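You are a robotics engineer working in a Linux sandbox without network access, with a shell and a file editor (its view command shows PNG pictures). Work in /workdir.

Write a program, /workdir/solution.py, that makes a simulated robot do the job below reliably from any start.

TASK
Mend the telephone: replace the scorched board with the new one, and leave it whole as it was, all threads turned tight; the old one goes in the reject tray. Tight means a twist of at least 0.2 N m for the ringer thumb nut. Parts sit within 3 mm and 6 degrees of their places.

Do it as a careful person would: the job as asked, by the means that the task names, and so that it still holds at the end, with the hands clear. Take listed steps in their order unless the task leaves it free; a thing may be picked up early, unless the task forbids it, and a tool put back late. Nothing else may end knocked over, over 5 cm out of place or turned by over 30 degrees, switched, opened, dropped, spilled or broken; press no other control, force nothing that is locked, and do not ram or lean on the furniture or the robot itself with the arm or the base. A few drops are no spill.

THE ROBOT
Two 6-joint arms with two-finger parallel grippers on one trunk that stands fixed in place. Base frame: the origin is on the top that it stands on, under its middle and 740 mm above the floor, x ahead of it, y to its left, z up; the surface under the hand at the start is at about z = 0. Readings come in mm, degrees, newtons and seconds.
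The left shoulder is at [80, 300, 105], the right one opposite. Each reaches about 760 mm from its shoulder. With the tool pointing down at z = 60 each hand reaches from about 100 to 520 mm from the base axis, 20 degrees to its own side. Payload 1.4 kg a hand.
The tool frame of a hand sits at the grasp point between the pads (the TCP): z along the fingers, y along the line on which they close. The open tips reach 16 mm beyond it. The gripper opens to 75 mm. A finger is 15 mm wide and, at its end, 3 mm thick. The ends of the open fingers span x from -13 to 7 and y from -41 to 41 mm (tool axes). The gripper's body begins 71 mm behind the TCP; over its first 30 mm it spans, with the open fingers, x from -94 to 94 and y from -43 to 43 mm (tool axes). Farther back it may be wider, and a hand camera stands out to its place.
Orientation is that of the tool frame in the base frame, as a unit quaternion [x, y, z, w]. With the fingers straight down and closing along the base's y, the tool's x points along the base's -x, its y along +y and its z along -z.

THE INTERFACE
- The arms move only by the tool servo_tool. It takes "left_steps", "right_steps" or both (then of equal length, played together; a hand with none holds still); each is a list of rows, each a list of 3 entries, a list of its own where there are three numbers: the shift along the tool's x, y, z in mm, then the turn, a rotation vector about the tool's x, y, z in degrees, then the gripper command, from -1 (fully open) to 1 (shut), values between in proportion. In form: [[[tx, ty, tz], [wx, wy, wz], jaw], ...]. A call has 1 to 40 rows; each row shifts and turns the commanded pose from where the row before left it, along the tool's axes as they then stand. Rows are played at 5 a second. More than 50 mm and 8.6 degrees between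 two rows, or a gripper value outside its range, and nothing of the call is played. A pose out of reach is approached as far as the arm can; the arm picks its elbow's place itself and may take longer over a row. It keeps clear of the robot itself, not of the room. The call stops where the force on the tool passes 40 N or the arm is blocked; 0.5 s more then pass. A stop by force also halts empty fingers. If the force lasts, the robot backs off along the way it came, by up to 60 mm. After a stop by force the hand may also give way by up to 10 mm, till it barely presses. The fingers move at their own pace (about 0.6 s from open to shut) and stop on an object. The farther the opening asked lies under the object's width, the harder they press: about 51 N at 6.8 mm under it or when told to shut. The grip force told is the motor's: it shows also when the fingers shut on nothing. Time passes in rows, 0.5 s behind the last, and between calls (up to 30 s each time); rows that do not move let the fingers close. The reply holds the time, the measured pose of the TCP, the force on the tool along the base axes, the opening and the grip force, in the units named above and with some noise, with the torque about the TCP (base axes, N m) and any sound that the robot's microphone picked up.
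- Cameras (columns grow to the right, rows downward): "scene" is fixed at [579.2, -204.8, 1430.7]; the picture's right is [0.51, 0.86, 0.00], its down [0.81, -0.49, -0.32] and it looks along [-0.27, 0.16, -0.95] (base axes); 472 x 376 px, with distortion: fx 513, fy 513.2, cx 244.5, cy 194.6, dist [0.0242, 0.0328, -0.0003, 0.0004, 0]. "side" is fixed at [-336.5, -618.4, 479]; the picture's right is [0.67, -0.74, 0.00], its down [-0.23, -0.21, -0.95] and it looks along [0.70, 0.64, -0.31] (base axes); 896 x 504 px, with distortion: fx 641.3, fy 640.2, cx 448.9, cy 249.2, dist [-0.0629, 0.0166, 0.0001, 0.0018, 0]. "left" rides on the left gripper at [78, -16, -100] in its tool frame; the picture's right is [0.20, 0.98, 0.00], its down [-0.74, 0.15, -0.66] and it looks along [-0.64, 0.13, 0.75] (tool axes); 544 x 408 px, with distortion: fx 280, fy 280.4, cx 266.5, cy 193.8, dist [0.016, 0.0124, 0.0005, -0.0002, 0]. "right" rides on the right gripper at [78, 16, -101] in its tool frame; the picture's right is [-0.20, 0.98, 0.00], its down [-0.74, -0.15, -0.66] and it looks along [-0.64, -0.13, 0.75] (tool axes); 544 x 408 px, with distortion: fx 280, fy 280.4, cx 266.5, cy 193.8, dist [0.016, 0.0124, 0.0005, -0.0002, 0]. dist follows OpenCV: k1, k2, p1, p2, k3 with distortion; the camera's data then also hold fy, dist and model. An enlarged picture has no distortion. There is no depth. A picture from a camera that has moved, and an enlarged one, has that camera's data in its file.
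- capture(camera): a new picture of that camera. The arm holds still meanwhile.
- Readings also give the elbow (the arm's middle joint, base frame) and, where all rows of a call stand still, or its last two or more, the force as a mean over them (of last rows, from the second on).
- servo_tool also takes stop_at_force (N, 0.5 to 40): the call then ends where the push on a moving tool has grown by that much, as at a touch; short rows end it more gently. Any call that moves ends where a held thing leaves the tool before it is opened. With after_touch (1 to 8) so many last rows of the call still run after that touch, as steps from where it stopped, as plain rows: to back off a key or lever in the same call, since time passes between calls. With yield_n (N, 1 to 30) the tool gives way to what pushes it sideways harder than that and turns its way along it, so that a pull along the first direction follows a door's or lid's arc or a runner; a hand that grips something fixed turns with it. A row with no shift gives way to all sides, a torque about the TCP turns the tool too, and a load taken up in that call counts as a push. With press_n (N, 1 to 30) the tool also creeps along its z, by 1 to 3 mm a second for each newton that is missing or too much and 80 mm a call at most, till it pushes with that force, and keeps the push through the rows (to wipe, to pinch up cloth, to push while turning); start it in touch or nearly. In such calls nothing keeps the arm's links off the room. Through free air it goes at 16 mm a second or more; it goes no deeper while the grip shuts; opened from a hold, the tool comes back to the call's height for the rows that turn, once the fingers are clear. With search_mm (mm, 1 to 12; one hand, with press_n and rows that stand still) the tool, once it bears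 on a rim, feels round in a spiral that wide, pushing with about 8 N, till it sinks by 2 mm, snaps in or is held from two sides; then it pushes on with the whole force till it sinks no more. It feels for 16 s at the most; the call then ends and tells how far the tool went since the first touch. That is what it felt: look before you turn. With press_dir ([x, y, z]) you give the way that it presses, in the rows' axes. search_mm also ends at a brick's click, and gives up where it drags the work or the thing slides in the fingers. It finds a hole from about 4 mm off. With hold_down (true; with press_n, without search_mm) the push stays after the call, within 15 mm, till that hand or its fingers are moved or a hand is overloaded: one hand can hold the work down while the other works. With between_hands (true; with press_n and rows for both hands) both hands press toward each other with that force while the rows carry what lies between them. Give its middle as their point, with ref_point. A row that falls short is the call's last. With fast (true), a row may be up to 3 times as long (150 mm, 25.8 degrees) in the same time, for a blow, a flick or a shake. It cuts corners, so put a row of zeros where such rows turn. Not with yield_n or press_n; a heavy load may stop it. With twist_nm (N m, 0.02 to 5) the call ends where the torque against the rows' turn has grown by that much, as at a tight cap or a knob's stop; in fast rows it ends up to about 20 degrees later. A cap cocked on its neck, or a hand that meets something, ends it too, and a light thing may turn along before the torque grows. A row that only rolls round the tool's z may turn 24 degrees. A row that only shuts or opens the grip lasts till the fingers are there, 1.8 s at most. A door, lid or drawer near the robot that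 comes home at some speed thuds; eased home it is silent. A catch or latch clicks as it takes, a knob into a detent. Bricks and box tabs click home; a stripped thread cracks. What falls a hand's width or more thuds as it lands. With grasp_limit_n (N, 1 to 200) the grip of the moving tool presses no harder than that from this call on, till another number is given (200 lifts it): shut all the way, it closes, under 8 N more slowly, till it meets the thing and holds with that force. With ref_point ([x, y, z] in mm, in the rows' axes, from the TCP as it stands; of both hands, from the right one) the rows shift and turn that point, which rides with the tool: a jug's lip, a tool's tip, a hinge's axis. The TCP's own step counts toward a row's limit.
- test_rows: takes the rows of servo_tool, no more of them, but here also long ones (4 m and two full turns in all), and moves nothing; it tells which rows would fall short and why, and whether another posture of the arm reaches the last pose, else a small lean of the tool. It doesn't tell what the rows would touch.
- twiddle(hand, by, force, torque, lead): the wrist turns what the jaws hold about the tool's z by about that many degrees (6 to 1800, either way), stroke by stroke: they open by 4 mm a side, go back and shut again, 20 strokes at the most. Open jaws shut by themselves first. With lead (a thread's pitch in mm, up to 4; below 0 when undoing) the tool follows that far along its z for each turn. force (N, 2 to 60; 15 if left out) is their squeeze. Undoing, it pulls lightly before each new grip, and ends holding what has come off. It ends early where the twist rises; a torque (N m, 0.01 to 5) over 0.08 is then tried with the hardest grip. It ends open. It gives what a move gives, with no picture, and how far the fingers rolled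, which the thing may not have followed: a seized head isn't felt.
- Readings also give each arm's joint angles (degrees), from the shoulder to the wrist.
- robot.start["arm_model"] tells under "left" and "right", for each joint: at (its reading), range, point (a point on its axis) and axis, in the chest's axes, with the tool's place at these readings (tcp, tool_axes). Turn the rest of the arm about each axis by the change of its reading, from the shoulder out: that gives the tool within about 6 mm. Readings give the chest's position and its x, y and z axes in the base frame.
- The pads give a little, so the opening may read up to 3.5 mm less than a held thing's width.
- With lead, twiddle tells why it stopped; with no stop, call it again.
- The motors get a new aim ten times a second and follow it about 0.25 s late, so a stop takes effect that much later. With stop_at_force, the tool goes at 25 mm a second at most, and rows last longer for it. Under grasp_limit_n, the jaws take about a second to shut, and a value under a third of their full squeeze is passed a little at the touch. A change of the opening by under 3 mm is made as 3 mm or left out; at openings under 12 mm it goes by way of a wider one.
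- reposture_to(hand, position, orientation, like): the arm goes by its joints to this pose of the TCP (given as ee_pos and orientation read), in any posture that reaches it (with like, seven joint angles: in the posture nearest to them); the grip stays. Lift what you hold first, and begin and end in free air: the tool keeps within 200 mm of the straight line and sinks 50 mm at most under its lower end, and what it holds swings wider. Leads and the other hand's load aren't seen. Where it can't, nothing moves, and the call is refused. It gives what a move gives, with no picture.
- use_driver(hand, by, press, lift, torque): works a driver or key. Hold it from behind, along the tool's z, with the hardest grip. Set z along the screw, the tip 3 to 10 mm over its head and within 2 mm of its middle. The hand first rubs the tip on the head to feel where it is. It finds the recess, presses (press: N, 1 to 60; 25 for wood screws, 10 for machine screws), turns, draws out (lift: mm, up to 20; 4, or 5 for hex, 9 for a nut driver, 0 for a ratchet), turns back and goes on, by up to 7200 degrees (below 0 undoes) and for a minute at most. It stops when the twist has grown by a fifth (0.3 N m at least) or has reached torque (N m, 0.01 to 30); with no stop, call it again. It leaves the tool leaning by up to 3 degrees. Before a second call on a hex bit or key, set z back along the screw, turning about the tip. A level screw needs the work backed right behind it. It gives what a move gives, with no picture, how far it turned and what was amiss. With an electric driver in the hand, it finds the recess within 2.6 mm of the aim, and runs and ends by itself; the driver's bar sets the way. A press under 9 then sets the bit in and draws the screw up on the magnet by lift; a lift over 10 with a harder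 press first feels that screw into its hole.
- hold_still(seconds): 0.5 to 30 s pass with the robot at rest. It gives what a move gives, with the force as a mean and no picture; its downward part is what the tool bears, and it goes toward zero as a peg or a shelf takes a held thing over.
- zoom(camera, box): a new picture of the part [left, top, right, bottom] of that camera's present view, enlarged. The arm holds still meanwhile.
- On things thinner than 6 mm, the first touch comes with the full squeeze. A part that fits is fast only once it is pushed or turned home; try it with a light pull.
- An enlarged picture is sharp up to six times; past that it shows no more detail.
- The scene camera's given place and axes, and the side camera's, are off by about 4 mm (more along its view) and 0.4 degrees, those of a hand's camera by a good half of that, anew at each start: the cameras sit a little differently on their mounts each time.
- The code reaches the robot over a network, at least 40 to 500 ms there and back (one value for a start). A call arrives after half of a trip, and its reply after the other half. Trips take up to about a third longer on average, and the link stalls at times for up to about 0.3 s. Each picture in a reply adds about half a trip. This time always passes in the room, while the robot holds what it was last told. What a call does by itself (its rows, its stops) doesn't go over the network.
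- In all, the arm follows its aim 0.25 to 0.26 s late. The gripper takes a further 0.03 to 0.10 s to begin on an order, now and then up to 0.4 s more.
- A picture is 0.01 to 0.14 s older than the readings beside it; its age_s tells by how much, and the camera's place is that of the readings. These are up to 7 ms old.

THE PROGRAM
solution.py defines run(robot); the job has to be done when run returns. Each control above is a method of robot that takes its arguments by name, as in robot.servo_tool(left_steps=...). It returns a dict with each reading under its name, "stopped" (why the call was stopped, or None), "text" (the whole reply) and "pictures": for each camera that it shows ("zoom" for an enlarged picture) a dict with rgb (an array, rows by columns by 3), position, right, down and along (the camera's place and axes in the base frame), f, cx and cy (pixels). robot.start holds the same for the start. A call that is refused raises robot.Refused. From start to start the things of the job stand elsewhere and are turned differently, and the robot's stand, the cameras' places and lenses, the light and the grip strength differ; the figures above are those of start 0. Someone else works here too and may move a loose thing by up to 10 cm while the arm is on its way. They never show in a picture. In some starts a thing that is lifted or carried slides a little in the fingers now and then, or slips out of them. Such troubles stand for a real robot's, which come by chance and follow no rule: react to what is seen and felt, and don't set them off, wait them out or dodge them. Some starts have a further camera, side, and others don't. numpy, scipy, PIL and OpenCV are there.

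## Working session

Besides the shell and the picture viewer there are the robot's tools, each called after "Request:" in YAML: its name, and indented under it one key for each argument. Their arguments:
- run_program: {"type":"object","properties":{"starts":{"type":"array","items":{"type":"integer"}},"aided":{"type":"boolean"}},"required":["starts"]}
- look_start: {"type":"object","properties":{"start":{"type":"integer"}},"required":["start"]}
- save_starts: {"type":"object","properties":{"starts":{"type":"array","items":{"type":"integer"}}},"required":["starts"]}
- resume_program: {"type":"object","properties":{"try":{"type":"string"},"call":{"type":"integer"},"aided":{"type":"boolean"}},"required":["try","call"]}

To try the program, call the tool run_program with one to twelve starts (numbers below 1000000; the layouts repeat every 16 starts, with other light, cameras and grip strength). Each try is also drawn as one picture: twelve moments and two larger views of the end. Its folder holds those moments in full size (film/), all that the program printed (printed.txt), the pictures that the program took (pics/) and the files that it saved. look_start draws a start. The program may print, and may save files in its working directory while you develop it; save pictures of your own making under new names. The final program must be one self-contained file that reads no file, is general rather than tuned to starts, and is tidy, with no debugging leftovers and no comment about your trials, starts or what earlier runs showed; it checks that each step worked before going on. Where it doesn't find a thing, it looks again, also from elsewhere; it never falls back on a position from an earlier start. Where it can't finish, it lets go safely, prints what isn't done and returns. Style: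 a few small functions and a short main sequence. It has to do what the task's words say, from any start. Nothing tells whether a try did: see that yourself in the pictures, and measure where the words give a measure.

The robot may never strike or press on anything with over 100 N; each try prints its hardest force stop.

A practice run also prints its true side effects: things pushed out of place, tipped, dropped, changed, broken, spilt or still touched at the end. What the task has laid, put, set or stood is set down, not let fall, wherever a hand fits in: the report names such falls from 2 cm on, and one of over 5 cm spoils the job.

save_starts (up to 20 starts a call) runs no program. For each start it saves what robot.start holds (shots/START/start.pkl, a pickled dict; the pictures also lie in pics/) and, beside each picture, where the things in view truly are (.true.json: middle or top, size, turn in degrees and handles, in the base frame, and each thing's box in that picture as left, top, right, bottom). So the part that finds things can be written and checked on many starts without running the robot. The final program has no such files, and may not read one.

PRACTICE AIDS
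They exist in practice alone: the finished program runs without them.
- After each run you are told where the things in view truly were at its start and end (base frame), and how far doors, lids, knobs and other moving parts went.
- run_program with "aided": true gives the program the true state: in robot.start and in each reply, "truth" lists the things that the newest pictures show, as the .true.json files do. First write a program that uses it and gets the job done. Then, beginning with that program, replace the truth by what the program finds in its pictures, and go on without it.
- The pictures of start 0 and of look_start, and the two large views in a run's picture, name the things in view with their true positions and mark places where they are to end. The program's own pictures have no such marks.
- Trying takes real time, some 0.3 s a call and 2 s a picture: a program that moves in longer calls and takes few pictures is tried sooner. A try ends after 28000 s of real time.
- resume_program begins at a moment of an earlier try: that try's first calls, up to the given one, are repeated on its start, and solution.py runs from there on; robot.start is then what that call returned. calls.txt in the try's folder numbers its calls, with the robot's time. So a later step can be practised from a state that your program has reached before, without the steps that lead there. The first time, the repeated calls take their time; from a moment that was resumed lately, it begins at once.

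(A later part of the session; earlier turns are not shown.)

```bash
cd /workdir && cat dev/p1_vision.py dev/p2_models.py
```

```text
"""Mend the telephone: take it apart, swap the scorched board for the new one, and put it together again.

Things are found by matching solid models to pictures: roughly in the scene camera, exactly in a hand's camera.
Every close look also corrects the model of that arm, whose readings are some millimetres and degrees off.
Poses are 4x4 matrices in the base frame; lengths are in mm and angles in degrees.
"""
from collections import namedtuple
from copy import copy
from itertools import product

import cv2
import numpy as np
from numpy.linalg import inv, norm
from scipy.spatial import ConvexHull
from scipy.spatial.transform import Rotation


class Trouble(Exception):
    """A step did not work."""


# ---------------------------------------------------------------- poses

def spin(axis, angle):
    """The turn, or a stack of turns, about a coordinate axis."""
    c, s = np.cos(np.radians(angle)), np.sin(np.radians(angle))
    i, j = (axis + 1) % 3, (axis + 2) % 3
    M = np.zeros(np.shape(angle) + (4, 4))
    M[..., axis, axis] = M[..., 3, 3] = 1
    M[..., i, i], M[..., j, j], M[..., j, i], M[..., i, j] = c, c, s, -s
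    return M


def frame(point=(0, 0, 0), yaw=0.0):
    M = spin(2, yaw + np.zeros(np.shape(point)[:-1]))
    M[..., :3, 3] = point
    return M


def tool(point, heading, tilt):
    """A hand pointing down, its camera on the side away from the heading, its tips leaning toward the heading."""
    return frame(point, heading) @ spin(1, 180 - tilt)


def raised(M, height):
    return frame(np.multiply.outer(height, (0, 0, 1.0))) @ M


def motion(x):
    """The pose for a shift and a rotation vector."""
    M = frame(x[:3])
    M[:3, :3] = cv2.Rodrigues(np.radians(np.array(x[3:], float)))[0]
    return M


def change(A, B):
    """The shift and rotation vector from pose A to pose B, along A's axes."""
    M = inv(A) @ B
    return np.r_[M[:3, 3], Rotation.from_matrix(M[:3, :3]).as_rotvec(degrees=True)]


def put(M, points):
    return np.asarray(points, float) @ np.swapaxes(M[..., :3, :3], -1, -2) + (M[..., None, :3, 3] if np.ndim(points) > 1 else M[..., :3, 3])


def yaw_of(M):
    return np.degrees(np.arctan2(M[1, 0], M[0, 0]))


def lean_of(M):
    return np.degrees(np.arccos(np.clip(M[2, 2], -1, 1)))


def level(M, height):
    return frame((M[0, 3], M[1, 3], height), yaw_of(M))


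def spread(mm, degrees, about=None):
    """Covariance of a pose that may be off by so much along the axes of the pose about, and round its origin."""
    lever = np.eye(6)
    if about is not None:
        lever[:3, :3] = lever[3:, 3:] = about[:3, :3]
        lever[:3, 3:] = np.radians(np.cross(about[:3, 3], about[:3, :3].T).T)
    return lever @ np.diag(np.r_[np.broadcast_to(mm, 3), np.broadcast_to(degrees, 3)] ** 2.0) @ lever.T


# ---------------------------------------------------------------- matching models to pictures

TABLE_COLOUR = (120, 155, 190)
OPPONENT = np.array([[0.2, 0.2, 0.2], [1, -1, 0], [0.5, 0.5, -1]], np.float32).T
NO_EDGES, OUTLINE, CREASES = range(3)


def tone(rgb):
    """Brightness, red against green and yellow against blue; other light only adds a constant to each."""
    return np.log(np.asarray(rgb, np.float32) + 20) @ OPPONENT


class View:
    """A picture without distortion, with the camera's pose and a mask of where it shows the room."""

    def __init__(self, picture, pose=None):
        self.f, self.centre, self.rgb = picture["f"], np.array([picture["cx"], picture["cy"]]), picture["rgb"]
        self.clear = np.pad(np.ones(np.subtract(self.rgb.shape[:2], 6), np.uint8), 3)
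        if "dist" in picture:
            lens = [np.array([[self.f, 0, picture["cx"]], [0, fy, picture["cy"]], [0, 0, 1]]) for fy in (picture["fy"], self.f)]
            maps = cv2.initUndistortRectifyMap(lens[0], np.array(picture["dist"], float), None, lens[1], self.clear.shape[::-1], cv2.CV_32FC1)
            self.rgb = cv2.remap(self.rgb, *maps, cv2.INTER_CUBIC, borderMode=cv2.BORDER_REPLICATE)
            self.clear &= cv2.remap(self.clear, *maps, cv2.INTER_NEAREST)
        self.pose, self.lit = pose, self.clear.copy()
        if pose is None:
            self.pose = frame(picture["position"])
            self.pose[:3, :3] = Rotation.from_matrix(np.c_[picture["right"], picture["down"], picture["along"]]).as_matrix()

    def pixels(self, points):
        P = put(inv(self.pose), points)
        return (self.f * P[..., :2] / np.maximum(P[..., 2:], 5) + self.centre).astype(np.float32)

    def region(self, points, margin):
        """The mask of the convex body with these corners."""
        hull, mask = cv2.convexHull(self.pixels(points).round().astype(np.int32)), np.zeros_like(self.clear)
        depth = max(put(inv(self.pose), points.mean(0))[2], 50)
        return cv2.polylines(cv2.fillConvexPoly(mask, hull, 1), [hull], True, 1, max(1, int(2 * margin * self.f / depth)))

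    def cover(self, points, margin):
        self.clear &= 1 - self.region(points, margin)

    def shows(self, uv):
        return sample(self.clear, uv, cv2.INTER_NEAREST) > 0


def sample(image, uv, how=cv2.INTER_LINEAR):
    grid = np.asarray(uv, np.float32).reshape(-1, uv.shape[-2], 2)
    return cv2.remap(image, grid, None, how).reshape(uv.shape[:-1] + image.shape[2:])


class Shape:
    """A rigid thing made of convex solids, each given as (corners, colour, which of its edges show)."""

    def __init__(self, solids):
        self.solids, self.tones = solids, tone([colour for _, colour, _ in solids])
        self.points = np.vstack([corners for corners, _, _ in solids])
        self.low, self.high = self.points.min(0), self.points.max(0)
        steps = [np.linspace(a, b, int((b - a) / 45) + 2) for a, b in zip(self.low, self.high)]
        self.hull = np.array(list(product(steps[0], steps[1], steps[2][[0, -1]])))
        planes, edges = [], []
        for k, (corners, _, kind) in enumerate(solids):
            hull = ConvexHull(corners)
            normals, ends = hull.equations[:, :3], corners[hull.simplices]
            planes.append(hull.equations[np.unique(hull.equations.round(3), axis=0, return_index=True)[1]])
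            for c, beside in enumerate(hull.neighbors.T):
                cos = (normals * normals[beside]).sum(1)
                rows = np.c_[ends[:, c - 1], ends[:, c - 2], normals, normals[beside], (cos < 0.6) & (kind == CREASES), np.full(len(cos), k)]
                edges.append(rows[(beside > np.arange(len(cos))) & (cos < 0.9999) & (kind != NO_EDGES)])
        self.planes, self.edges = np.vstack(planes).astype(np.float32), np.vstack(edges)
        self.first = np.cumsum([0] + [len(p) for p in planes[:-1]])

    def cast(self, eye, points):
        """At what share of the way from the eye to each point each solid is met; inf where it is missed."""
        rate = (points - eye).astype(np.float32) @ self.planes[:, :3].T
        rate[rate == 0] = 1e-9
        share = -(self.planes @ np.r_[eye, 1]).astype(np.float32) / rate
        near = np.maximum.reduceat(np.where(rate < 0, share, -np.inf), self.first, 1)
        far = np.minimum.reduceat(np.where(rate > 0, share, np.inf), self.first, 1)
        return np.where((near < far) & (near > 0), near, np.inf)


def in_sight(view, points, others):
    """Which points no other thing hides; others holds (shape, pose)."""
    free = np.ones(len(points), bool)
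    for shape, M in others:
        back = inv(M)
        free[free] = shape.cast(put(back, view.pose[:3, 3]), put(back, points[free])).min(1) > 0.997
    return free


def outline(view, shape, M, others):
    """Points along the edges of a thing that show in the view, and the edges' directions, in the thing's frame."""
    eye = put(inv(M), view.pose[:3, 3])
    E = shape.edges
    front = [((eye - E[:, :3]) * E[:, k:k + 3]).sum(1) > 0 for k in (6, 9)]
    E = E[(front[0] != front[1]) | (front[0] & (E[:, 12] > 0))]
    along, middle = E[:, 3:6] - E[:, :3], (E[:, :3] + E[:, 3:6]) / 2 - eye
    count = np.minimum(norm(np.cross(along, middle), axis=1) / norm(middle, axis=1) ** 2 * view.f / 4, 400)
    total = np.r_[0, np.cumsum(count)]
    at = np.arange(0.5, max(total[-1], 1))
    k = np.minimum(np.searchsorted(total, at), len(E)) - 1
    P = E[k, :3] + along[k] * ((at - total[k]) / count[k])[:, None]
    keep = view.shows(view.pixels(put(M, P)))
    P, k = P[keep], k[keep]
    met = shape.cast(eye, P)
    met[np.arange(len(P)), E[k, 13].astype(int)] = np.inf
    keep = (met.min(1) > 1 - 0.4 / norm(P - eye, axis=1)) & in_sight(view, put(M, P), others)
    return P[keep], along[k[keep]] / norm(along[k[keep]], axis=1)[:, None]


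def edge_peaks(view, soft, uv, normals, reach):
    """Strength and offset of the picture's edges along a search line through each point."""
    k = np.arange(-reach - 2, reach + 3)
    line = uv[:, None] + k[:, None] * normals[:, None]
    beside = 1.2 * normals[:, None, ::-1] * (1, -1)
    left, middle, right = (sample(soft, line + side * beside) for side in (-1, 0, 1))
    mean = (left + middle + right) / 3
    slope = norm(mean[:, 2:] - mean[:, :-2], axis=2)
    before, here, after = slope[:, :-2], slope[:, 1:-1], slope[:, 2:]
    peak = (here > before) & (here >= after) & view.shows(line[:, 2:-2])
    strength = np.maximum(here - norm(left - right, axis=2)[:, 2:-2] / 1.2, 0) / (mean[:, 2:-2].mean(2) + 40) * peak
    return strength / (strength + 0.15), k[2:-2] + peak * 0.5 * (before - after) / np.minimum(before + after - 2 * here, -1e-6)


def fit(view, shape, expected, cov, others=(), start=None, reaches=(12, 6, 3)):
    """Move a thing's model onto the picture's edges. Gives the pose, its covariance and how well the edges agree."""
    soft = cv2.GaussianBlur(view.rgb.astype(np.float32), (0, 0), 0.7)
    M, prior = expected if start is None else start, inv(cov)
    for reach in reaches:
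        P, along = outline(view, shape, M, others)
        if len(P) < 20:
            return expected, cov, 0.0
        uv, seen = view.pixels(put(M, P)), inv(view.pose) @ M
        normals = (view.pixels(put(M, P + 0.3 * along)) - uv)[:, ::-1] * (1, -1)
        normals /= norm(normals, axis=1)[:, None] + 1e-9
        strength, offset = edge_peaks(view, soft, uv, normals, reach)
        C = put(seen, P)
        pull = (np.c_[normals, -(normals * C[:, :2]).sum(1) / C[:, 2]] * view.f / C[:, 2:]) @ seen[:3, :3]
        J, x, off = np.c_[pull, np.radians(np.cross(P, pull))], np.zeros(6), change(expected, M)
        for sigma in np.geomspace(reach * 0.7, max(reach * 0.25, 0.8), 6):
            votes = strength * np.exp(-0.5 * ((offset - (J @ x)[:, None]) / sigma) ** 2)
            weight, wanted = votes.max(1), offset[np.arange(len(P)), votes.argmax(1)]
            H = (J.T * weight) @ J / 4 + prior
            x = np.linalg.solve(H, J.T @ (weight * wanted) / 4 - prior @ off)
        M = M @ motion(x)
    return M, inv(H), float(weight.mean())


def speckles(view, shape, M, others, count):
    """Points in sight on a thing and on the table round it, with the tones that they should have."""
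    eye, rim = put(inv(M), view.pose[:3, 3]), np.r_[np.full(2, 8 + 0.06 * norm(shape.high - shape.low)), 0]
    P = np.random.default_rng(0).uniform(shape.low - rim, shape.high + rim, (count, 3))
    met = shape.cast(eye, P)
    on = np.isfinite(met.min(1))
    P = put(M, eye + (P - eye) * np.where(on, met.min(1), -eye[2] / np.minimum(P[:, 2] - eye[2], -1))[:, None])
    keep = in_sight(view, P, others)
    return P[keep], np.where(on[:, None], shape.tones[met.argmin(1)], tone(TABLE_COLOUR))[keep]


def scan(view, shape, M, radius, turns, step, others=(), count=400):
    """The best match by colour among poses shifted over the table and turned. Gives its score (1 at best) and pose."""
    grid = np.arange(-(radius // step), radius // step + 1) * step
    shifts = np.stack(np.meshgrid(grid, grid, 0), -1).reshape(-1, 3)
    shifts = shifts[norm(shifts, axis=1) <= radius]
    lens = np.array([[view.f, 0, view.centre[0]], [0, view.f, view.centre[1]], [0, 0, 1]]) @ view.pose[:3, :3].T
    tones = cv2.GaussianBlur(tone(view.rgb), (0, 0), max(0.8, 0.4 * step * view.f / norm(M[:3, 3] - view.pose[:3, 3])))
    layers = np.dstack([tones, (tones ** 2).sum(2), np.ones_like(view.clear)]) * view.clear[..., None]
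    best = (0.0, M)
    for turned in M @ spin(2, np.array(turns, float)):
        P, wanted = speckles(view, shape, turned, others, count)
        if len(P) < 30:
            continue
        u, v, depth = np.float32(lens @ shifts.T)[:, :, None] + np.float32(lens @ (P - view.pose[:3, 3]).T)[:, None]
        depth = np.maximum(depth, 5)
        seen = cv2.remap(layers, u / depth, v / depth, cv2.INTER_NEAREST)
        sums = np.c_[wanted, (wanted ** 2).sum(1), np.ones(len(P), np.float32)].T @ seen
        n, mean_seen, mean_wanted = sums[:, 4, 4] + 1e-3, sums[:, 4, :3], sums[:, :3, 4]
        common = np.trace(sums[:, :3, :3], axis1=1, axis2=2) - (mean_seen * mean_wanted).sum(1) / n
        each = sums[:, 4, 3] + sums[:, 3, 4] - (mean_seen ** 2 + mean_wanted ** 2).sum(1) / n
        score = 2 * common / (each + 0.01) * np.minimum(n / len(P) / 0.4, 1)
        if score.max() > best[0]:
            best = (float(score.max()), frame(shifts[score.argmax()]) @ turned)
    return best


# ---------------------------------------------------------------- the things
# Each has its origin in the middle of its underside. The telephone's x runs along the handset, its y to the rear.

CREAM, DARK, STEEL, WHITE = (190, 175, 135), (50, 50, 54), (160, 160, 165), (205, 203, 198)


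def rect(width, depth, z, x=0, y=0, corner=0):
    sx, sy = np.array([1, -1, -1, 1]), np.array([1, 1, -1, -1])
    return np.vstack([np.c_[x + sx * (width / 2 - corner * (1 - np.cos(a))), y + sy * (depth / 2 - corner * (1 - np.sin(a))), np.full(4, z)]
                      for a in np.linspace(0, np.pi / 2, 4 if corner else 1)])


def box(width, depth, low, high, x=0, y=0, corner=0):
    return np.vstack([rect(width, depth, z, x, y, corner) for z in (low, high)])


def lathe(profile, x=0, y=0, sides=20):
    a = np.arange(sides) * 2 * np.pi / sides
    return np.vstack([np.c_[x + r * np.cos(a), y + r * np.sin(a), np.full(sides, z)] for r, z in profile])


def base_solids():
    posts = [(lathe([(3.2, 14.5), (3.2, 28), (1.7, 32)], x, y, 12), STEEL, OUTLINE) for x in (-52, 52) for y in (-50, 62)]
    return [(box(156, 216, 0, 11.2, corner=9.5), (45, 48, 56), CREASES), (box(147.8, 207.6, 11.2, 14.5, corner=6.5), STEEL, OUTLINE)] + posts


def board_solids(transformer):
    solids = [(box(124, 160, 0, 2), (45, 110, 55)), (box(27.7, 21.5, 2, 23.7, 0, 7.8), transformer),
              (lathe([(5, 2), (5, 11.9)], 48, 12.7, 12), DARK), (box(17.7, 7, 2, 4.6, 47, -13.8), DARK)]
    solids += [(lathe([(5, 2), (5, 11.5)], -48, y, 12), (30, 55, 120)) for y in (-1.3, 16.7)]
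    solids += [(lathe([(7, 2), (7, 2.1)], x, y, 16), WHITE) for x in (-52, 52) for y in (-55, 57)]
    return [(corners, colour, OUTLINE) for corners, colour in solids]


def ringer_solids():
    bells = [(lathe([(20, 5), (20.5, 13.3), (17.4, 19.9), (4, 23)], x), (165, 130, 45), OUTLINE) for x in (-22.4, 22.4)]
    coil = lathe([(4.9, -10.6), (4.9, 10.6)], 8, -17, 12)[:, ::-1]
    return [(box(122, 44, 0, 3), STEEL, OUTLINE), (coil, (160, 75, 35), OUTLINE)] + bells


def nut_solids():
    return [(lathe([(12, 25), (12, 35)]), DARK, OUTLINE), (lathe([(6.7, 0), (6.7, 25)]), DARK, OUTLINE),
            (lathe([(3.1, 34.9), (3.1, 35.1)], sides=12), (10, 10, 10), OUTLINE)]


def keypad_solids():
    face = frame((0, 0, 31.1)) @ spin(0, 12)
    keys = [(put(face, box(11.7, 11.7, 0, 4.3, 17 * i, 17.3 * j - 0.3)), WHITE, OUTLINE) for i in (-1, 0, 1) for j in (-1.5, -0.5, 0.5, 1.5)]
    return [(np.vstack([rect(55.2, 72.4, 0), put(face, rect(55.2, 74, 0))]), DARK, OUTLINE), (box(122, 21, 0, 2.6), STEEL, OUTLINE)] + keys


def housing_solids():
    def roof(corners):
        return corners + np.outer(np.minimum(54.8, 51 + 0.214 * corners[:, 1]), (0, 0, 1))

    eaves = np.vstack([rect(156, 216, -4.3, corner=9), rect(156, 0, -4.3, y=18), rect(147, 207, 0, corner=6), rect(147, 0, 0, y=18)])
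    solids = [(np.vstack([rect(156, 216, 0, corner=9), roof(eaves)]), CREAM, OUTLINE), (roof(box(59.2, 77.2, 0, 0.2, y=-50.2)), DARK, OUTLINE),
              (roof(box(50, 10.7, 0, 0.2, y=2)), WHITE, OUTLINE), (box(72, 21.3, 54.8, 81.2, y=52), CREAM, CREASES)]
    for x in (-36.1, 36.1):
        solids.append((np.vstack([rect(13.3, 66.4, 54.8, x, 52), rect(13.3, 54.7, 84, x, 52)]), CREAM, CREASES))
        solids += [(np.vstack([rect(13.3, 7.7, 84, x, 52 + s * 23.5), rect(13.3, 3.7, 99, x, 52 + s * 25)]), CREAM, CREASES) for s in (-1, 1)]
    return solids


def handset_solids():
    ring = lathe([(1, 0)], sides=16)
    ring = np.sign(ring) * abs(ring) ** 0.6
    handle = np.vstack([np.c_[np.full(16, x), 17.2 * ring[:, 0], (top + 26 + (top - 26) * ring[:, 1]) / 2]
                        for x, top in ((-74, 44.4), (-45, 47.5), (45, 47.5), (74, 44.4))])
    return [(handle, CREAM, OUTLINE)] + [(lathe([(28, 0), (28, 11), (25.8, 26.5), (16, 38.9)], x, sides=24), CREAM, OUTLINE) for x in (-79, 79)]


def finger_solids(opening):
    """The fingers' tips and shanks in the tool frame."""
    sections = [(15, -6.2, 3.9, 2.6), (-8.3, -24.6, 2.8, 9.1), (-64, -66, 8, 31)]
    rings = [np.array([(x, opening / 2 + y, z) for x, y in ((front, 0), (back, 0), (back, thick), (front, min(thick, 8)))])
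             for z, front, back, thick in sections]
    return [(np.vstack(rings[k:k + 2]) * (1, side, 1), DARK, OUTLINE) for k in (0, 1) for side in (-1, 1)]


SHEET = frame((0, -96, 0)) @ spin(0, -28)
NUTS = ("left nut", "right nut")
SHAPES = {name: Shape(solids) for name, solids in {
    "base": base_solids(), "scorched board": board_solids((40, 36, 34)) + [(lathe([(34, 2), (34, 2.1)], 0, 5, 12), (55, 48, 42), NO_EDGES)],
    "new board": board_solids((190, 145, 30)), "ringer": ringer_solids(), "left nut": nut_solids(), "right nut": nut_solids(),
    "keypad": keypad_solids(), "housing": housing_solids(), "handset": handset_solids(),
    "pad": [(box(140, 180, 0, 8, corner=4), (185, 115, 130), OUTLINE)], "tray": [(box(180, 220, 0, 32, corner=12), (170, 45, 40), OUTLINE)],
    "leaflet": [(put(SHEET, box(420, 3, 0, 300)), (200, 198, 188), OUTLINE)]}.items()}
SEATS = {"scorched board": (0, 5, 18), "new board": (0, 5, 18), "ringer": (0, 62, 20), "left nut": (-52, 62, 23), "right nut": (52, 62, 23),
         "keypad": (0, -50, 20), "housing": (0, 0, 12), "handset": (0, 52, 71)}


def joined(parts):
    """One shape from several things, given as {name: pose in the new shape's frame}."""
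    return Shape([(put(M, corners), colour, kind) for name, M in parts.items() for corners, colour, kind in SHAPES[name].solids])
```

```bash
cd /workdir && cat dev/p3_arm.py dev/p4_bench.py
```

```text
# ---------------------------------------------------------------- the arms
# Joints: azimuth, shoulder, elbow, wrist pitch, wrist swing, roll.

JOINT_LIMITS = np.array([[-140, -70, 10, -88, -75, -118], [140, 100, 170, 88, 75, 118]])
FRICTION = np.array([0.12, 0.38, 0.08, 0.33, 0.25, 0.12])
# How far the readings may be off: at the joints, at the tool, at the foot; last, the place of the thing looked at.
DOUBT = np.r_[np.full(6, 2.0), 2, 2, 2, 0.7, 0.7, 0.7, 6, 6, 4, 1, 1, 1.5, 10, 10, 4]
WIDEST, ARM_BALLS = 75, 12


def links(q):
    """Poses of upper arm, forearm, wrist and tool, seen from the arm's foot; q may be a stack."""
    q = np.moveaxis(q, -1, 0)
    upper = spin(2, q[0]) @ frame((20, 0, 105)) @ spin(1, q[1])
    fore = upper @ frame((0, 0, 264)) @ spin(1, q[2] - 90)
    wrist = fore @ frame((245, 0, 60)) @ spin(1, q[3] + 90)
    return upper, fore, wrist, wrist @ frame((0, 0, 74)) @ spin(0, -q[4]) @ spin(2, q[5]) @ frame((44, 0, 166.25))


def joints(M):
    """The inverse of links for a tool pose or a stack of them; NaN where it is out of reach."""
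    x, z = M[..., :3, 0], M[..., :3, 2]
    wrist = M[..., :3, 3] - 166.25 * z - 44 * x
    azimuth = np.arctan2(wrist[..., 1], wrist[..., 0])
    out, across = (np.stack([np.cos(a), np.sin(a), 0 * a], -1) for a in (azimuth, azimuth + np.pi / 2))
    pitch = np.arctan2((z * out).sum(-1), z[..., 2]) % (2 * np.pi)
    unrolled = np.cross(across, np.sin(pitch)[..., None] * out + np.multiply.outer(np.cos(pitch), (0, 0, 1)))
    roll = np.arctan2((np.cross(unrolled, x) * z).sum(-1), (unrolled * x).sum(-1))
    r, h = (wrist * out).sum(-1) - 74 * np.sin(pitch) - 20, wrist[..., 2] - 74 * np.cos(pitch) - 105
    span, upper, fore = np.hypot(r, h), 264, np.hypot(245, 60)
    with np.errstate(invalid="ignore"):
        shoulder = np.arctan2(r, h) - np.arccos((upper ** 2 + span ** 2 - fore ** 2) / (2 * upper * span))
        elbow = np.pi - np.arccos((upper ** 2 + fore ** 2 - span ** 2) / (2 * upper * fore)) + np.arctan2(60, 245)
    return np.degrees(np.stack([azimuth, shoulder, elbow, pitch - shoulder - elbow, np.arcsin((z * across).sum(-1)), roll], -1))


def leeway(q):
    """Degrees left to the nearest joint limit; below zero where there is no such posture."""
    return np.nan_to_num(np.minimum(q - JOINT_LIMITS[0], JOINT_LIMITS[1] - q).min(-1), nan=-99)


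def finely(path, step):
    """A path through postures, filled in so that no joint moves by more than step at once."""
    legs = [np.linspace(a, b, int(abs(b - a).max() / step) + 2)[1:] for a, b in zip(path, path[1:])]
    return np.vstack([path[0]] + legs)


def paced(path, pace):
    """Postures along a path, one for each row, starting and ending gently; pace is the longest shift in a row."""
    path = finely(path, 2)
    M = links(path)[-1]
    turn = np.degrees(np.arccos(np.clip(((M[1:, :3, :3] * M[:-1, :3, :3]).sum((1, 2)) - 1) / 2, -1, 1)))
    rows = np.r_[0, np.cumsum(np.hypot(norm(np.diff(M[:, :3, 3], axis=0), axis=1) / pace, turn / min(pace / 2, 7.5)))]
    t = np.arange(1, np.ceil(rows[-1]) + 5)
    done = np.cumsum(np.minimum(np.minimum(t / 2, t[::-1] / 5), 1))
    return np.transpose([np.interp(done / done[-1] * rows[-1], rows, joint) for joint in path.T])


class Arm:
    """One arm with its hand and camera. Postures are as the motors read them; poses are as the camera finds them."""

    def __init__(self, robot, side):
        self.robot, self.side, self.sign = robot, side, 1 if side == "left" else -1
        self.foot = frame((60, 300 * self.sign, 0))
        self.errors, self.doubt, self.mark, self.trained = np.zeros(21), np.diag(DOUBT ** 2), None, False
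        self.lead, self.droop = np.zeros(6), np.zeros(6)
        self.jaws, self.held, self.in_hand = WIDEST, None, None
        self.aim = self.note(robot.start)
        self.goal = self.home = self.q
        self.mount = frame((77, -16.3 * self.sign, -100.5))
        self.mount[:3, :3] = self.aim[:3, :3].T @ View(robot.start["pictures"][side]).pose[:3, :3]

    def note(self, reply):
        read = frame(reply[self.side + "_ee_pos"])
        read[:3, :3] = Rotation.from_quat(reply[self.side + "_orientation"]).as_matrix()
        self.q = joints(inv(self.foot) @ read)
        self.opening, self.force, self.torque = (np.array(reply[f"{self.side}_{key}"]) for key in ("opening", "force", "ft_torque"))
        return read

    def pose(self, q=None, errors=None):
        q, e = self.q if q is None else q, self.errors if errors is None else errors
        return self.foot @ motion(e[12:18]) @ links(q + e[:6])[-1] @ motion(e[6:12])

    def posture(self, M):
        return joints(inv(self.foot @ motion(self.errors[12:18])) @ M @ inv(motion(self.errors[6:12]))) - self.errors[:6]

    def balls(self, q):
        """Balls (x, y, z, radius) that cover the moving links, the hand last, for a posture or a stack of them."""
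        def chain(first, last, count):
            return np.linspace(first, last, count)

        half = self.jaws / 2
        hand = [chain((-44, 0, -160, 42), (-44, 0, -125, 42), 2), chain((10, 0, -125, 14), (78, -16 * self.sign, -105, 24), 4)]
        for s in (-1, 1):
            hand += [chain((-70, s * 20, -92, 28), (-15, s * 20, -92, 28), 3), [(-72, s * (half + 10), -66, 24)],
                     chain((-1, s * (half + 2), 11, 6), (-27, s * (half + 8), -58, 28), 6)]
        parts = [chain((0, 0, 130, 48), (0, 0, 264, 56), 3), np.vstack([chain((0, 0, 55, 60), (245, 0, 60, 44), 6)]),
                 np.vstack([chain((0, 0, 0, 46), (0, 0, 74, 46), 2), [(-62, 0, 70, 44)]]), np.vstack(hand)]
        poses = [self.foot @ motion(self.errors[12:18]) @ M for M in links(q + self.errors[:6])]
        return np.concatenate([np.concatenate([put(M, B[:, :3]), B[:, 3:] + np.zeros(M.shape[:-2] + (1, 1))], -1) for M, B in zip(poses, parts)], -2)

    def play(self, postures, free, **limits):
        """Send one row for each posture, aiming past it by the joints' friction and droop. Gives why the arm stopped, if it did."""
        for first in range(0, len(postures), 40):
            rows = []
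            for q in postures[first:first + 40]:
                self.lead = np.where(abs(q - self.goal) > 0.01, np.sign(q - self.goal) * FRICTION, self.lead)
                aim = self.foot @ links(q + self.lead + self.droop)[-1]
                row = change(self.aim, aim)
                row /= max(1, norm(row[:3]) / 49, norm(row[3:]) / 8.5)
                rows.append([row[:3].tolist(), row[3:].tolist(), float(1 - 2 * self.jaws / WIDEST)])
                self.aim, self.goal = self.aim @ motion(row), q
            reply = self.robot.servo_tool(**{self.side + "_steps": rows}, **limits)
            read = self.note(reply)
            if reply["stopped"]:
                self.aim, self.goal, self.lead, self.droop = read, self.q, np.zeros(6), np.zeros(6)
                return reply["stopped"]
        if free:
            self.droop, self.goal = self.droop + self.goal - self.q, self.q

    def follow(self, path, pace=35, free=True):
        """Move through postures. In a free move the hand touches nothing, so what it falls short by is droop."""
        path = np.vstack([self.goal, path])
        if leeway(path[1:]).min() < 0:
            raise Trouble("the way is out of reach")
        stopped = self.play(paced(path, pace), free)
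        if stopped:
            raise Trouble(f"the {self.side} arm was stopped: {stopped}")

    def glide(self, M, pace=15, free=True):
        """Move the tool along a straight line."""
        start = self.pose(self.goal)
        way = change(start, M)
        self.follow(self.posture(np.array([start @ motion(way * t) for t in np.linspace(0, 1, 9)[1:]])), pace, free)

    def settle(self, M, mm=0.4):
        """Glide to a pose and take out what the joints fall short by."""
        self.glide(M)
        for _ in range(4):
            miss = change(self.pose(), M)
            if norm(miss[:3]) < mm and norm(miss[3:]) < mm:
                return
            wanted = self.posture(M)
            self.play([np.where(abs(wanted - self.q) > 0.04, wanted, self.q)], True)

    def relax(self):
        """Stop pushing and bearing, without moving."""
        self.goal, self.lead, self.droop = self.q, np.zeros(6), np.zeros(6)
        self.play([self.q] * 2, False)

    def open_to(self, width):
        self.jaws = width
        self.play([self.goal], False)

    def view(self):
        """A new picture of the hand's camera, with the hand itself masked out."""
        M = self.pose()
        view = View(self.robot.capture(camera=self.side)["pictures"][self.side], M @ self.mount)
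        view.cover(put(M, box(70, 160, -90, -56, -55)), 2)
        return view

    def fingers(self):
        return Shape(finger_solids(self.opening)), self.pose()

    def find_fingers(self):
        """Correct the camera's place on the hand by where it sees the fingertips."""
        view, M, solids = self.view(), self.pose(), finger_solids(self.opening)
        found, _, quality = fit(view, Shape(solids[:2]), M, spread(2.5, 0.25, self.mount), [(Shape(solids[2:]), M)], reaches=(18, 12, 8, 4, 3))
        if quality > 0.25:
            self.mount = inv(found) @ view.pose

    def expect(self, name, M):
        """How uncertain it is where a thing at rest appears: the covariance, and how the thing's look depends on the errors."""
        if self.mark is None or self.mark[0] != name:
            self.mark, self.errors[18:] = (name, M), 0
            self.doubt[18:], self.doubt[:, 18:] = 0, 0
            self.doubt[18:, 18:] = np.diag(DOUBT[18:] ** 2)
        self.doubt += np.diag((DOUBT / 100) ** 2)

        def thing(e):
            return self.mark[1] @ frame((e[18], e[19], 0), e[20])

        def seen(e):
            return inv(self.pose(errors=e)) @ thing(e)

        here, expected = seen(self.errors), thing(self.errors)
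        J = np.transpose([change(here, seen(self.errors + step)) for step in np.eye(21) * 0.01]) / 0.01
        return expected, J @ self.doubt @ J.T + spread(0.4, 0.15, inv(here)) + spread(0.2, 0.15), J

    def learn(self, expected, cov, J, found, found_cov):
        """Correct the errors by a look at a thing. Gives the thing's pose as the corrected arm has it."""
        seen, gain = inv(self.pose()) @ found, self.doubt @ J.T @ inv(cov)
        self.errors = self.errors + gain @ change(expected, found)
        self.doubt = self.doubt - gain @ (cov - found_cov) @ gain.T
        return self.pose() @ seen


# ---------------------------------------------------------------- what is where

CELL = 10
GRID = np.stack(np.meshgrid(np.arange(-300, 900, CELL), np.arange(-1100, 1200, CELL), 0, indexing="ij"), -1)[:, :, 0].astype(float)
ALL_ROUND = np.arange(0, 360, 12)
HOME, FOLDED = np.array([0, -32, 105, 80, 0, 0]), np.array([0, -10, 100, 80, 0, 0])
WHOLE_PHONE = {"base": np.eye(4), **{name: frame(seat) for name, seat in SEATS.items() if name != "new board"}}
LOW_THINGS = 45


class Bench:
    """The robot and what it knows: the poses of the things not in a hand, which sit in the telephone, where the table is bare."""

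    def __init__(self, robot):
        self.robot, self.arms = robot, [Arm(robot, side) for side in ("left", "right")]
        self.poses, self.floors, self.seated, self.tight = {}, {}, set(WHOLE_PHONE), set(NUTS)
        self.headroom, self.walls, self.places = None, None, {}
        self.chance = np.random.default_rng(0)

    def root(self, name):
        return "base" if name in self.seated else name

    def pile(self, name):
        """The things that lie in one pile with this one, as poses in the lowest one's frame."""
        return {n: inv(self.poses[self.root(name)]) @ M for n, M in self.poses.items() if self.root(n) == self.root(name)}

    def shift(self, root, M):
        self.poses.update({name: M @ offset for name, offset in self.pile(root).items()})

    def seat(self, name):
        return self.poses["base"] @ frame(SEATS[name])

    def shapes(self, but=()):
        return [(SHAPES[name], M) for name, M in self.poses.items() if name not in but]

    def overview(self):
        """A new picture of the scene camera, with the robot and what it holds masked out."""
        view = View(self.robot.capture(camera="scene")["pictures"]["scene"])
        view.cover(lathe([(55, 0), (55, 60)]), 5)
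        for arm in self.arms:
            view.cover(put(arm.foot, lathe([(50, 0), (55, 200)])), 5)
            view.cover(put(arm.foot, box(80, 200, 0, 3)), 5)
            for *centre, radius in arm.balls(arm.q):
                view.cover(centre + lathe([(1, 0)], sides=4), radius + 14)
            if arm.held:
                view.cover(put(arm.pose() @ arm.in_hand, SHAPES[arm.held].points), 15)
        return view

    def obstacles(self, arm, but):
        """Boxes (pose, low corner, high corner) that this arm has to keep clear of."""
        other = self.arms[arm is self.arms[0]]
        along = other.foot @ spin(2, other.q[0])
        balls = other.balls(other.q)
        P, r = put(inv(along), balls[:, :3]), balls[:, 3:]
        return [(M, SHAPES[name].low, SHAPES[name].high) for name, M in self.poses.items() if name not in (*but, "leaflet")] + [
            (self.poses["leaflet"] @ SHEET, (-220, -10, 0), (220, 120, 310)), (np.eye(4), (-250, -50, 0), (50, 50, 800)),
            (frame((self.walls[0], 0, 0)), (0, -2000, 0), (500, 2000, 2000)), (frame((0, self.walls[1], 0)), (-2000, 0, 0), (2000, 500, 2000)),
            (along, (P - r).min(0), (P + r).max(0)), (other.foot, (-55, -55, 0), (55, 55, 300))]

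    def room(self, arm, q, load=None, but=(), floor=LOW_THINGS):
        """The least gap between the arm, with its load (name, pose in hand), and all else, for each of a stack of postures."""
        balls = arm.balls(q)
        if load:
            shape = SHAPES[load[0]]
            points = put(arm.pose(q) @ load[1], shape.hull)
            balls = np.concatenate([balls, np.pad(points, ((0, 0), (0, 0), (0, 1)))], 1)
        own = gap(balls[:, ARM_BALLS:], arm.foot, (-48, -48, 0), (48, 48, 220))
        return np.min([gap(balls, *thing) for thing in self.obstacles(arm, but)] + [own, (balls[..., 2] - balls[..., 3]).min(1) - floor], axis=0)


def gap(balls, M, low, high):
    P = put(inv(M), balls[..., :3])
    beyond = np.maximum(low - P, P - high)
    return (norm(np.maximum(beyond, 0), axis=-1) + np.minimum(beyond.max(-1), 0) - balls[..., 3]).min(-1)


def cells(name, M, margin):
    """The cells of the grid under and round a thing."""
    P = put(inv(M), GRID)[..., :2]
    return ((P > SHAPES[name].low[:2] - margin) & (P < SHAPES[name].high[:2] + margin)).all(2)


def bare_cells(view):
    """The cells of the grid that a scene picture shows to be bare table."""
    uv = view.pixels(GRID)
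    shown, tones = view.shows(uv), sample(cv2.GaussianBlur(tone(view.rgb), (0, 0), 0.6), uv)
    near = tones[shown & (abs(GRID[..., :2] - (200, 0)) < (200, 500)).all(2)]
    usual = np.median(near[near[:, 2] < np.median(near[:, 2])], axis=0)
    bare = shown & (norm((tones - usual) * (0.25, 1, 1), axis=2) < 0.12)
    return cv2.morphologyEx(bare.astype(np.uint8), cv2.MORPH_OPEN, np.ones((3, 3))) > 0


def search(view, shape, centres, radius, others, turns=ALL_ROUND):
    """Look for a thing round each of these poses, from coarse to fine. Gives the best score and pose."""
    step = min(20, 0.3 * (shape.high - shape.low)[:2].min())
    found = sorted((scan(view, shape, M, radius, turns, step, others, 300) for M in centres), key=lambda match: -match[0])
    found = [scan(view, shape, M, 2 * step, turns - turns[len(turns) // 2], step / 2, others, 500) for _, M in found[:3]]
    return scan(view, shape, max(found, key=lambda match: match[0])[1], step, np.arange(-9, 10, 3), step / 5, others, 800)


def look_round_arms(bench):
    """One scene picture, pieced together from several with the arms in different postures."""
    view = bench.overview()
    for arm in bench.arms:
        arm.home = HOME + (arm.q[0], 0, 0, 0, 0, 0)
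        arm.follow([arm.q - (0, 12, 0, 0, 0, 0), arm.home])
    for swing in (35, 0):
        for arm in bench.arms:
            folded = FOLDED + (arm.home[0], 0, 0, 0, 0, 0)
            arm.follow([folded, folded - (swing * arm.sign, 0, 0, 0, 0, 0) if swing else arm.home])
        later = bench.overview()
        view.rgb, view.clear = np.where(later.clear[..., None], later.rgb, view.rgb), view.clear | later.clear
    return view


def open_table(bench, whole, unexplained, bare):
    """The bare cells, with the hidden ones among them that aren't near anything unknown."""
    def near(mask, distance):
        return cv2.distanceTransform((~mask).astype(np.uint8), cv2.DIST_L2, 5) * CELL < distance

    uv = whole.pixels(GRID)
    on_table = ((GRID >= GRID[bare].min(0)) & (GRID <= GRID[bare].max(0))).all(2) & (sample(whole.lit, uv, cv2.INTER_NEAREST) > 0)
    strange = cv2.morphologyEx((unexplained.shows(uv) & ~bare).astype(np.uint8), cv2.MORPH_OPEN, np.ones((3, 3))) > 0
    fixed = [norm(GRID, axis=2) < 60, put(inv(bench.poses["leaflet"]), GRID)[..., 1] > -96] 
    fixed[1] &= abs(put(inv(bench.poses["leaflet"]), GRID)[..., 0]) < 215
    fixed += [(abs(GRID - arm.foot[:3, 3])[..., :2] < (45, 105)).all(2) for arm in bench.arms]
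    return (bare | (on_table & near(bare, 150) & ~near(strange, 60))) & ~np.any(fixed, axis=0)


def survey(bench):
    """Find the things, the bare table and the walls at its far edges."""
    reach = np.vstack([arm.balls(arm.q) for arm in bench.arms])
    whole = look_round_arms(bench)
    bare, view = bare_cells(whole), copy(whole)
    low, high = GRID[bare].min(0), GRID[bare].max(0)
    bench.walls = np.maximum(high[:2], (reach[:, :2] + reach[:, 3:]).max(0))
    view.clear = view.clear & view.region(rect(*(high - low)[:2], 0, *(high + low)[:2] / 2), 0)
    tiles = [frame((x, y, 0)) for x in (130, 400) for y in np.arange(-540, 1000, 270)]
    for pile in ({"tray": np.eye(4)}, {"pad": np.eye(4), "new board": frame((0, 0, 8))}, WHOLE_PHONE, {"leaflet": np.eye(4)}):
        shape = joined(pile)
        if "leaflet" in pile:
            behind = [frame((bench.walls[0] - 150, bench.poses["base"][1, 3] + y, 0), -90) for y in range(-300, 301, 150)]
            score, M = search(view, shape, behind, 120, bench.shapes(), np.arange(-20, 21, 5))
        else:
            score, M = search(view, shape, tiles, 200, bench.shapes())
        M = level(fit(whole, shape, M, spread((15, 15, 0.1), (0.01, 0.01, 6)), bench.shapes(), reaches=(10, 6, 3))[0], 0)
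        bench.poses.update({name: M @ offset for name, offset in pile.items()})
        view.cover(put(M, shape.points), 15)
    bench.floors = {name: M[2, 3] for name, M in bench.poses.items()}
    bench.headroom = np.where(open_table(bench, whole, view, bare), 999, 0)
```

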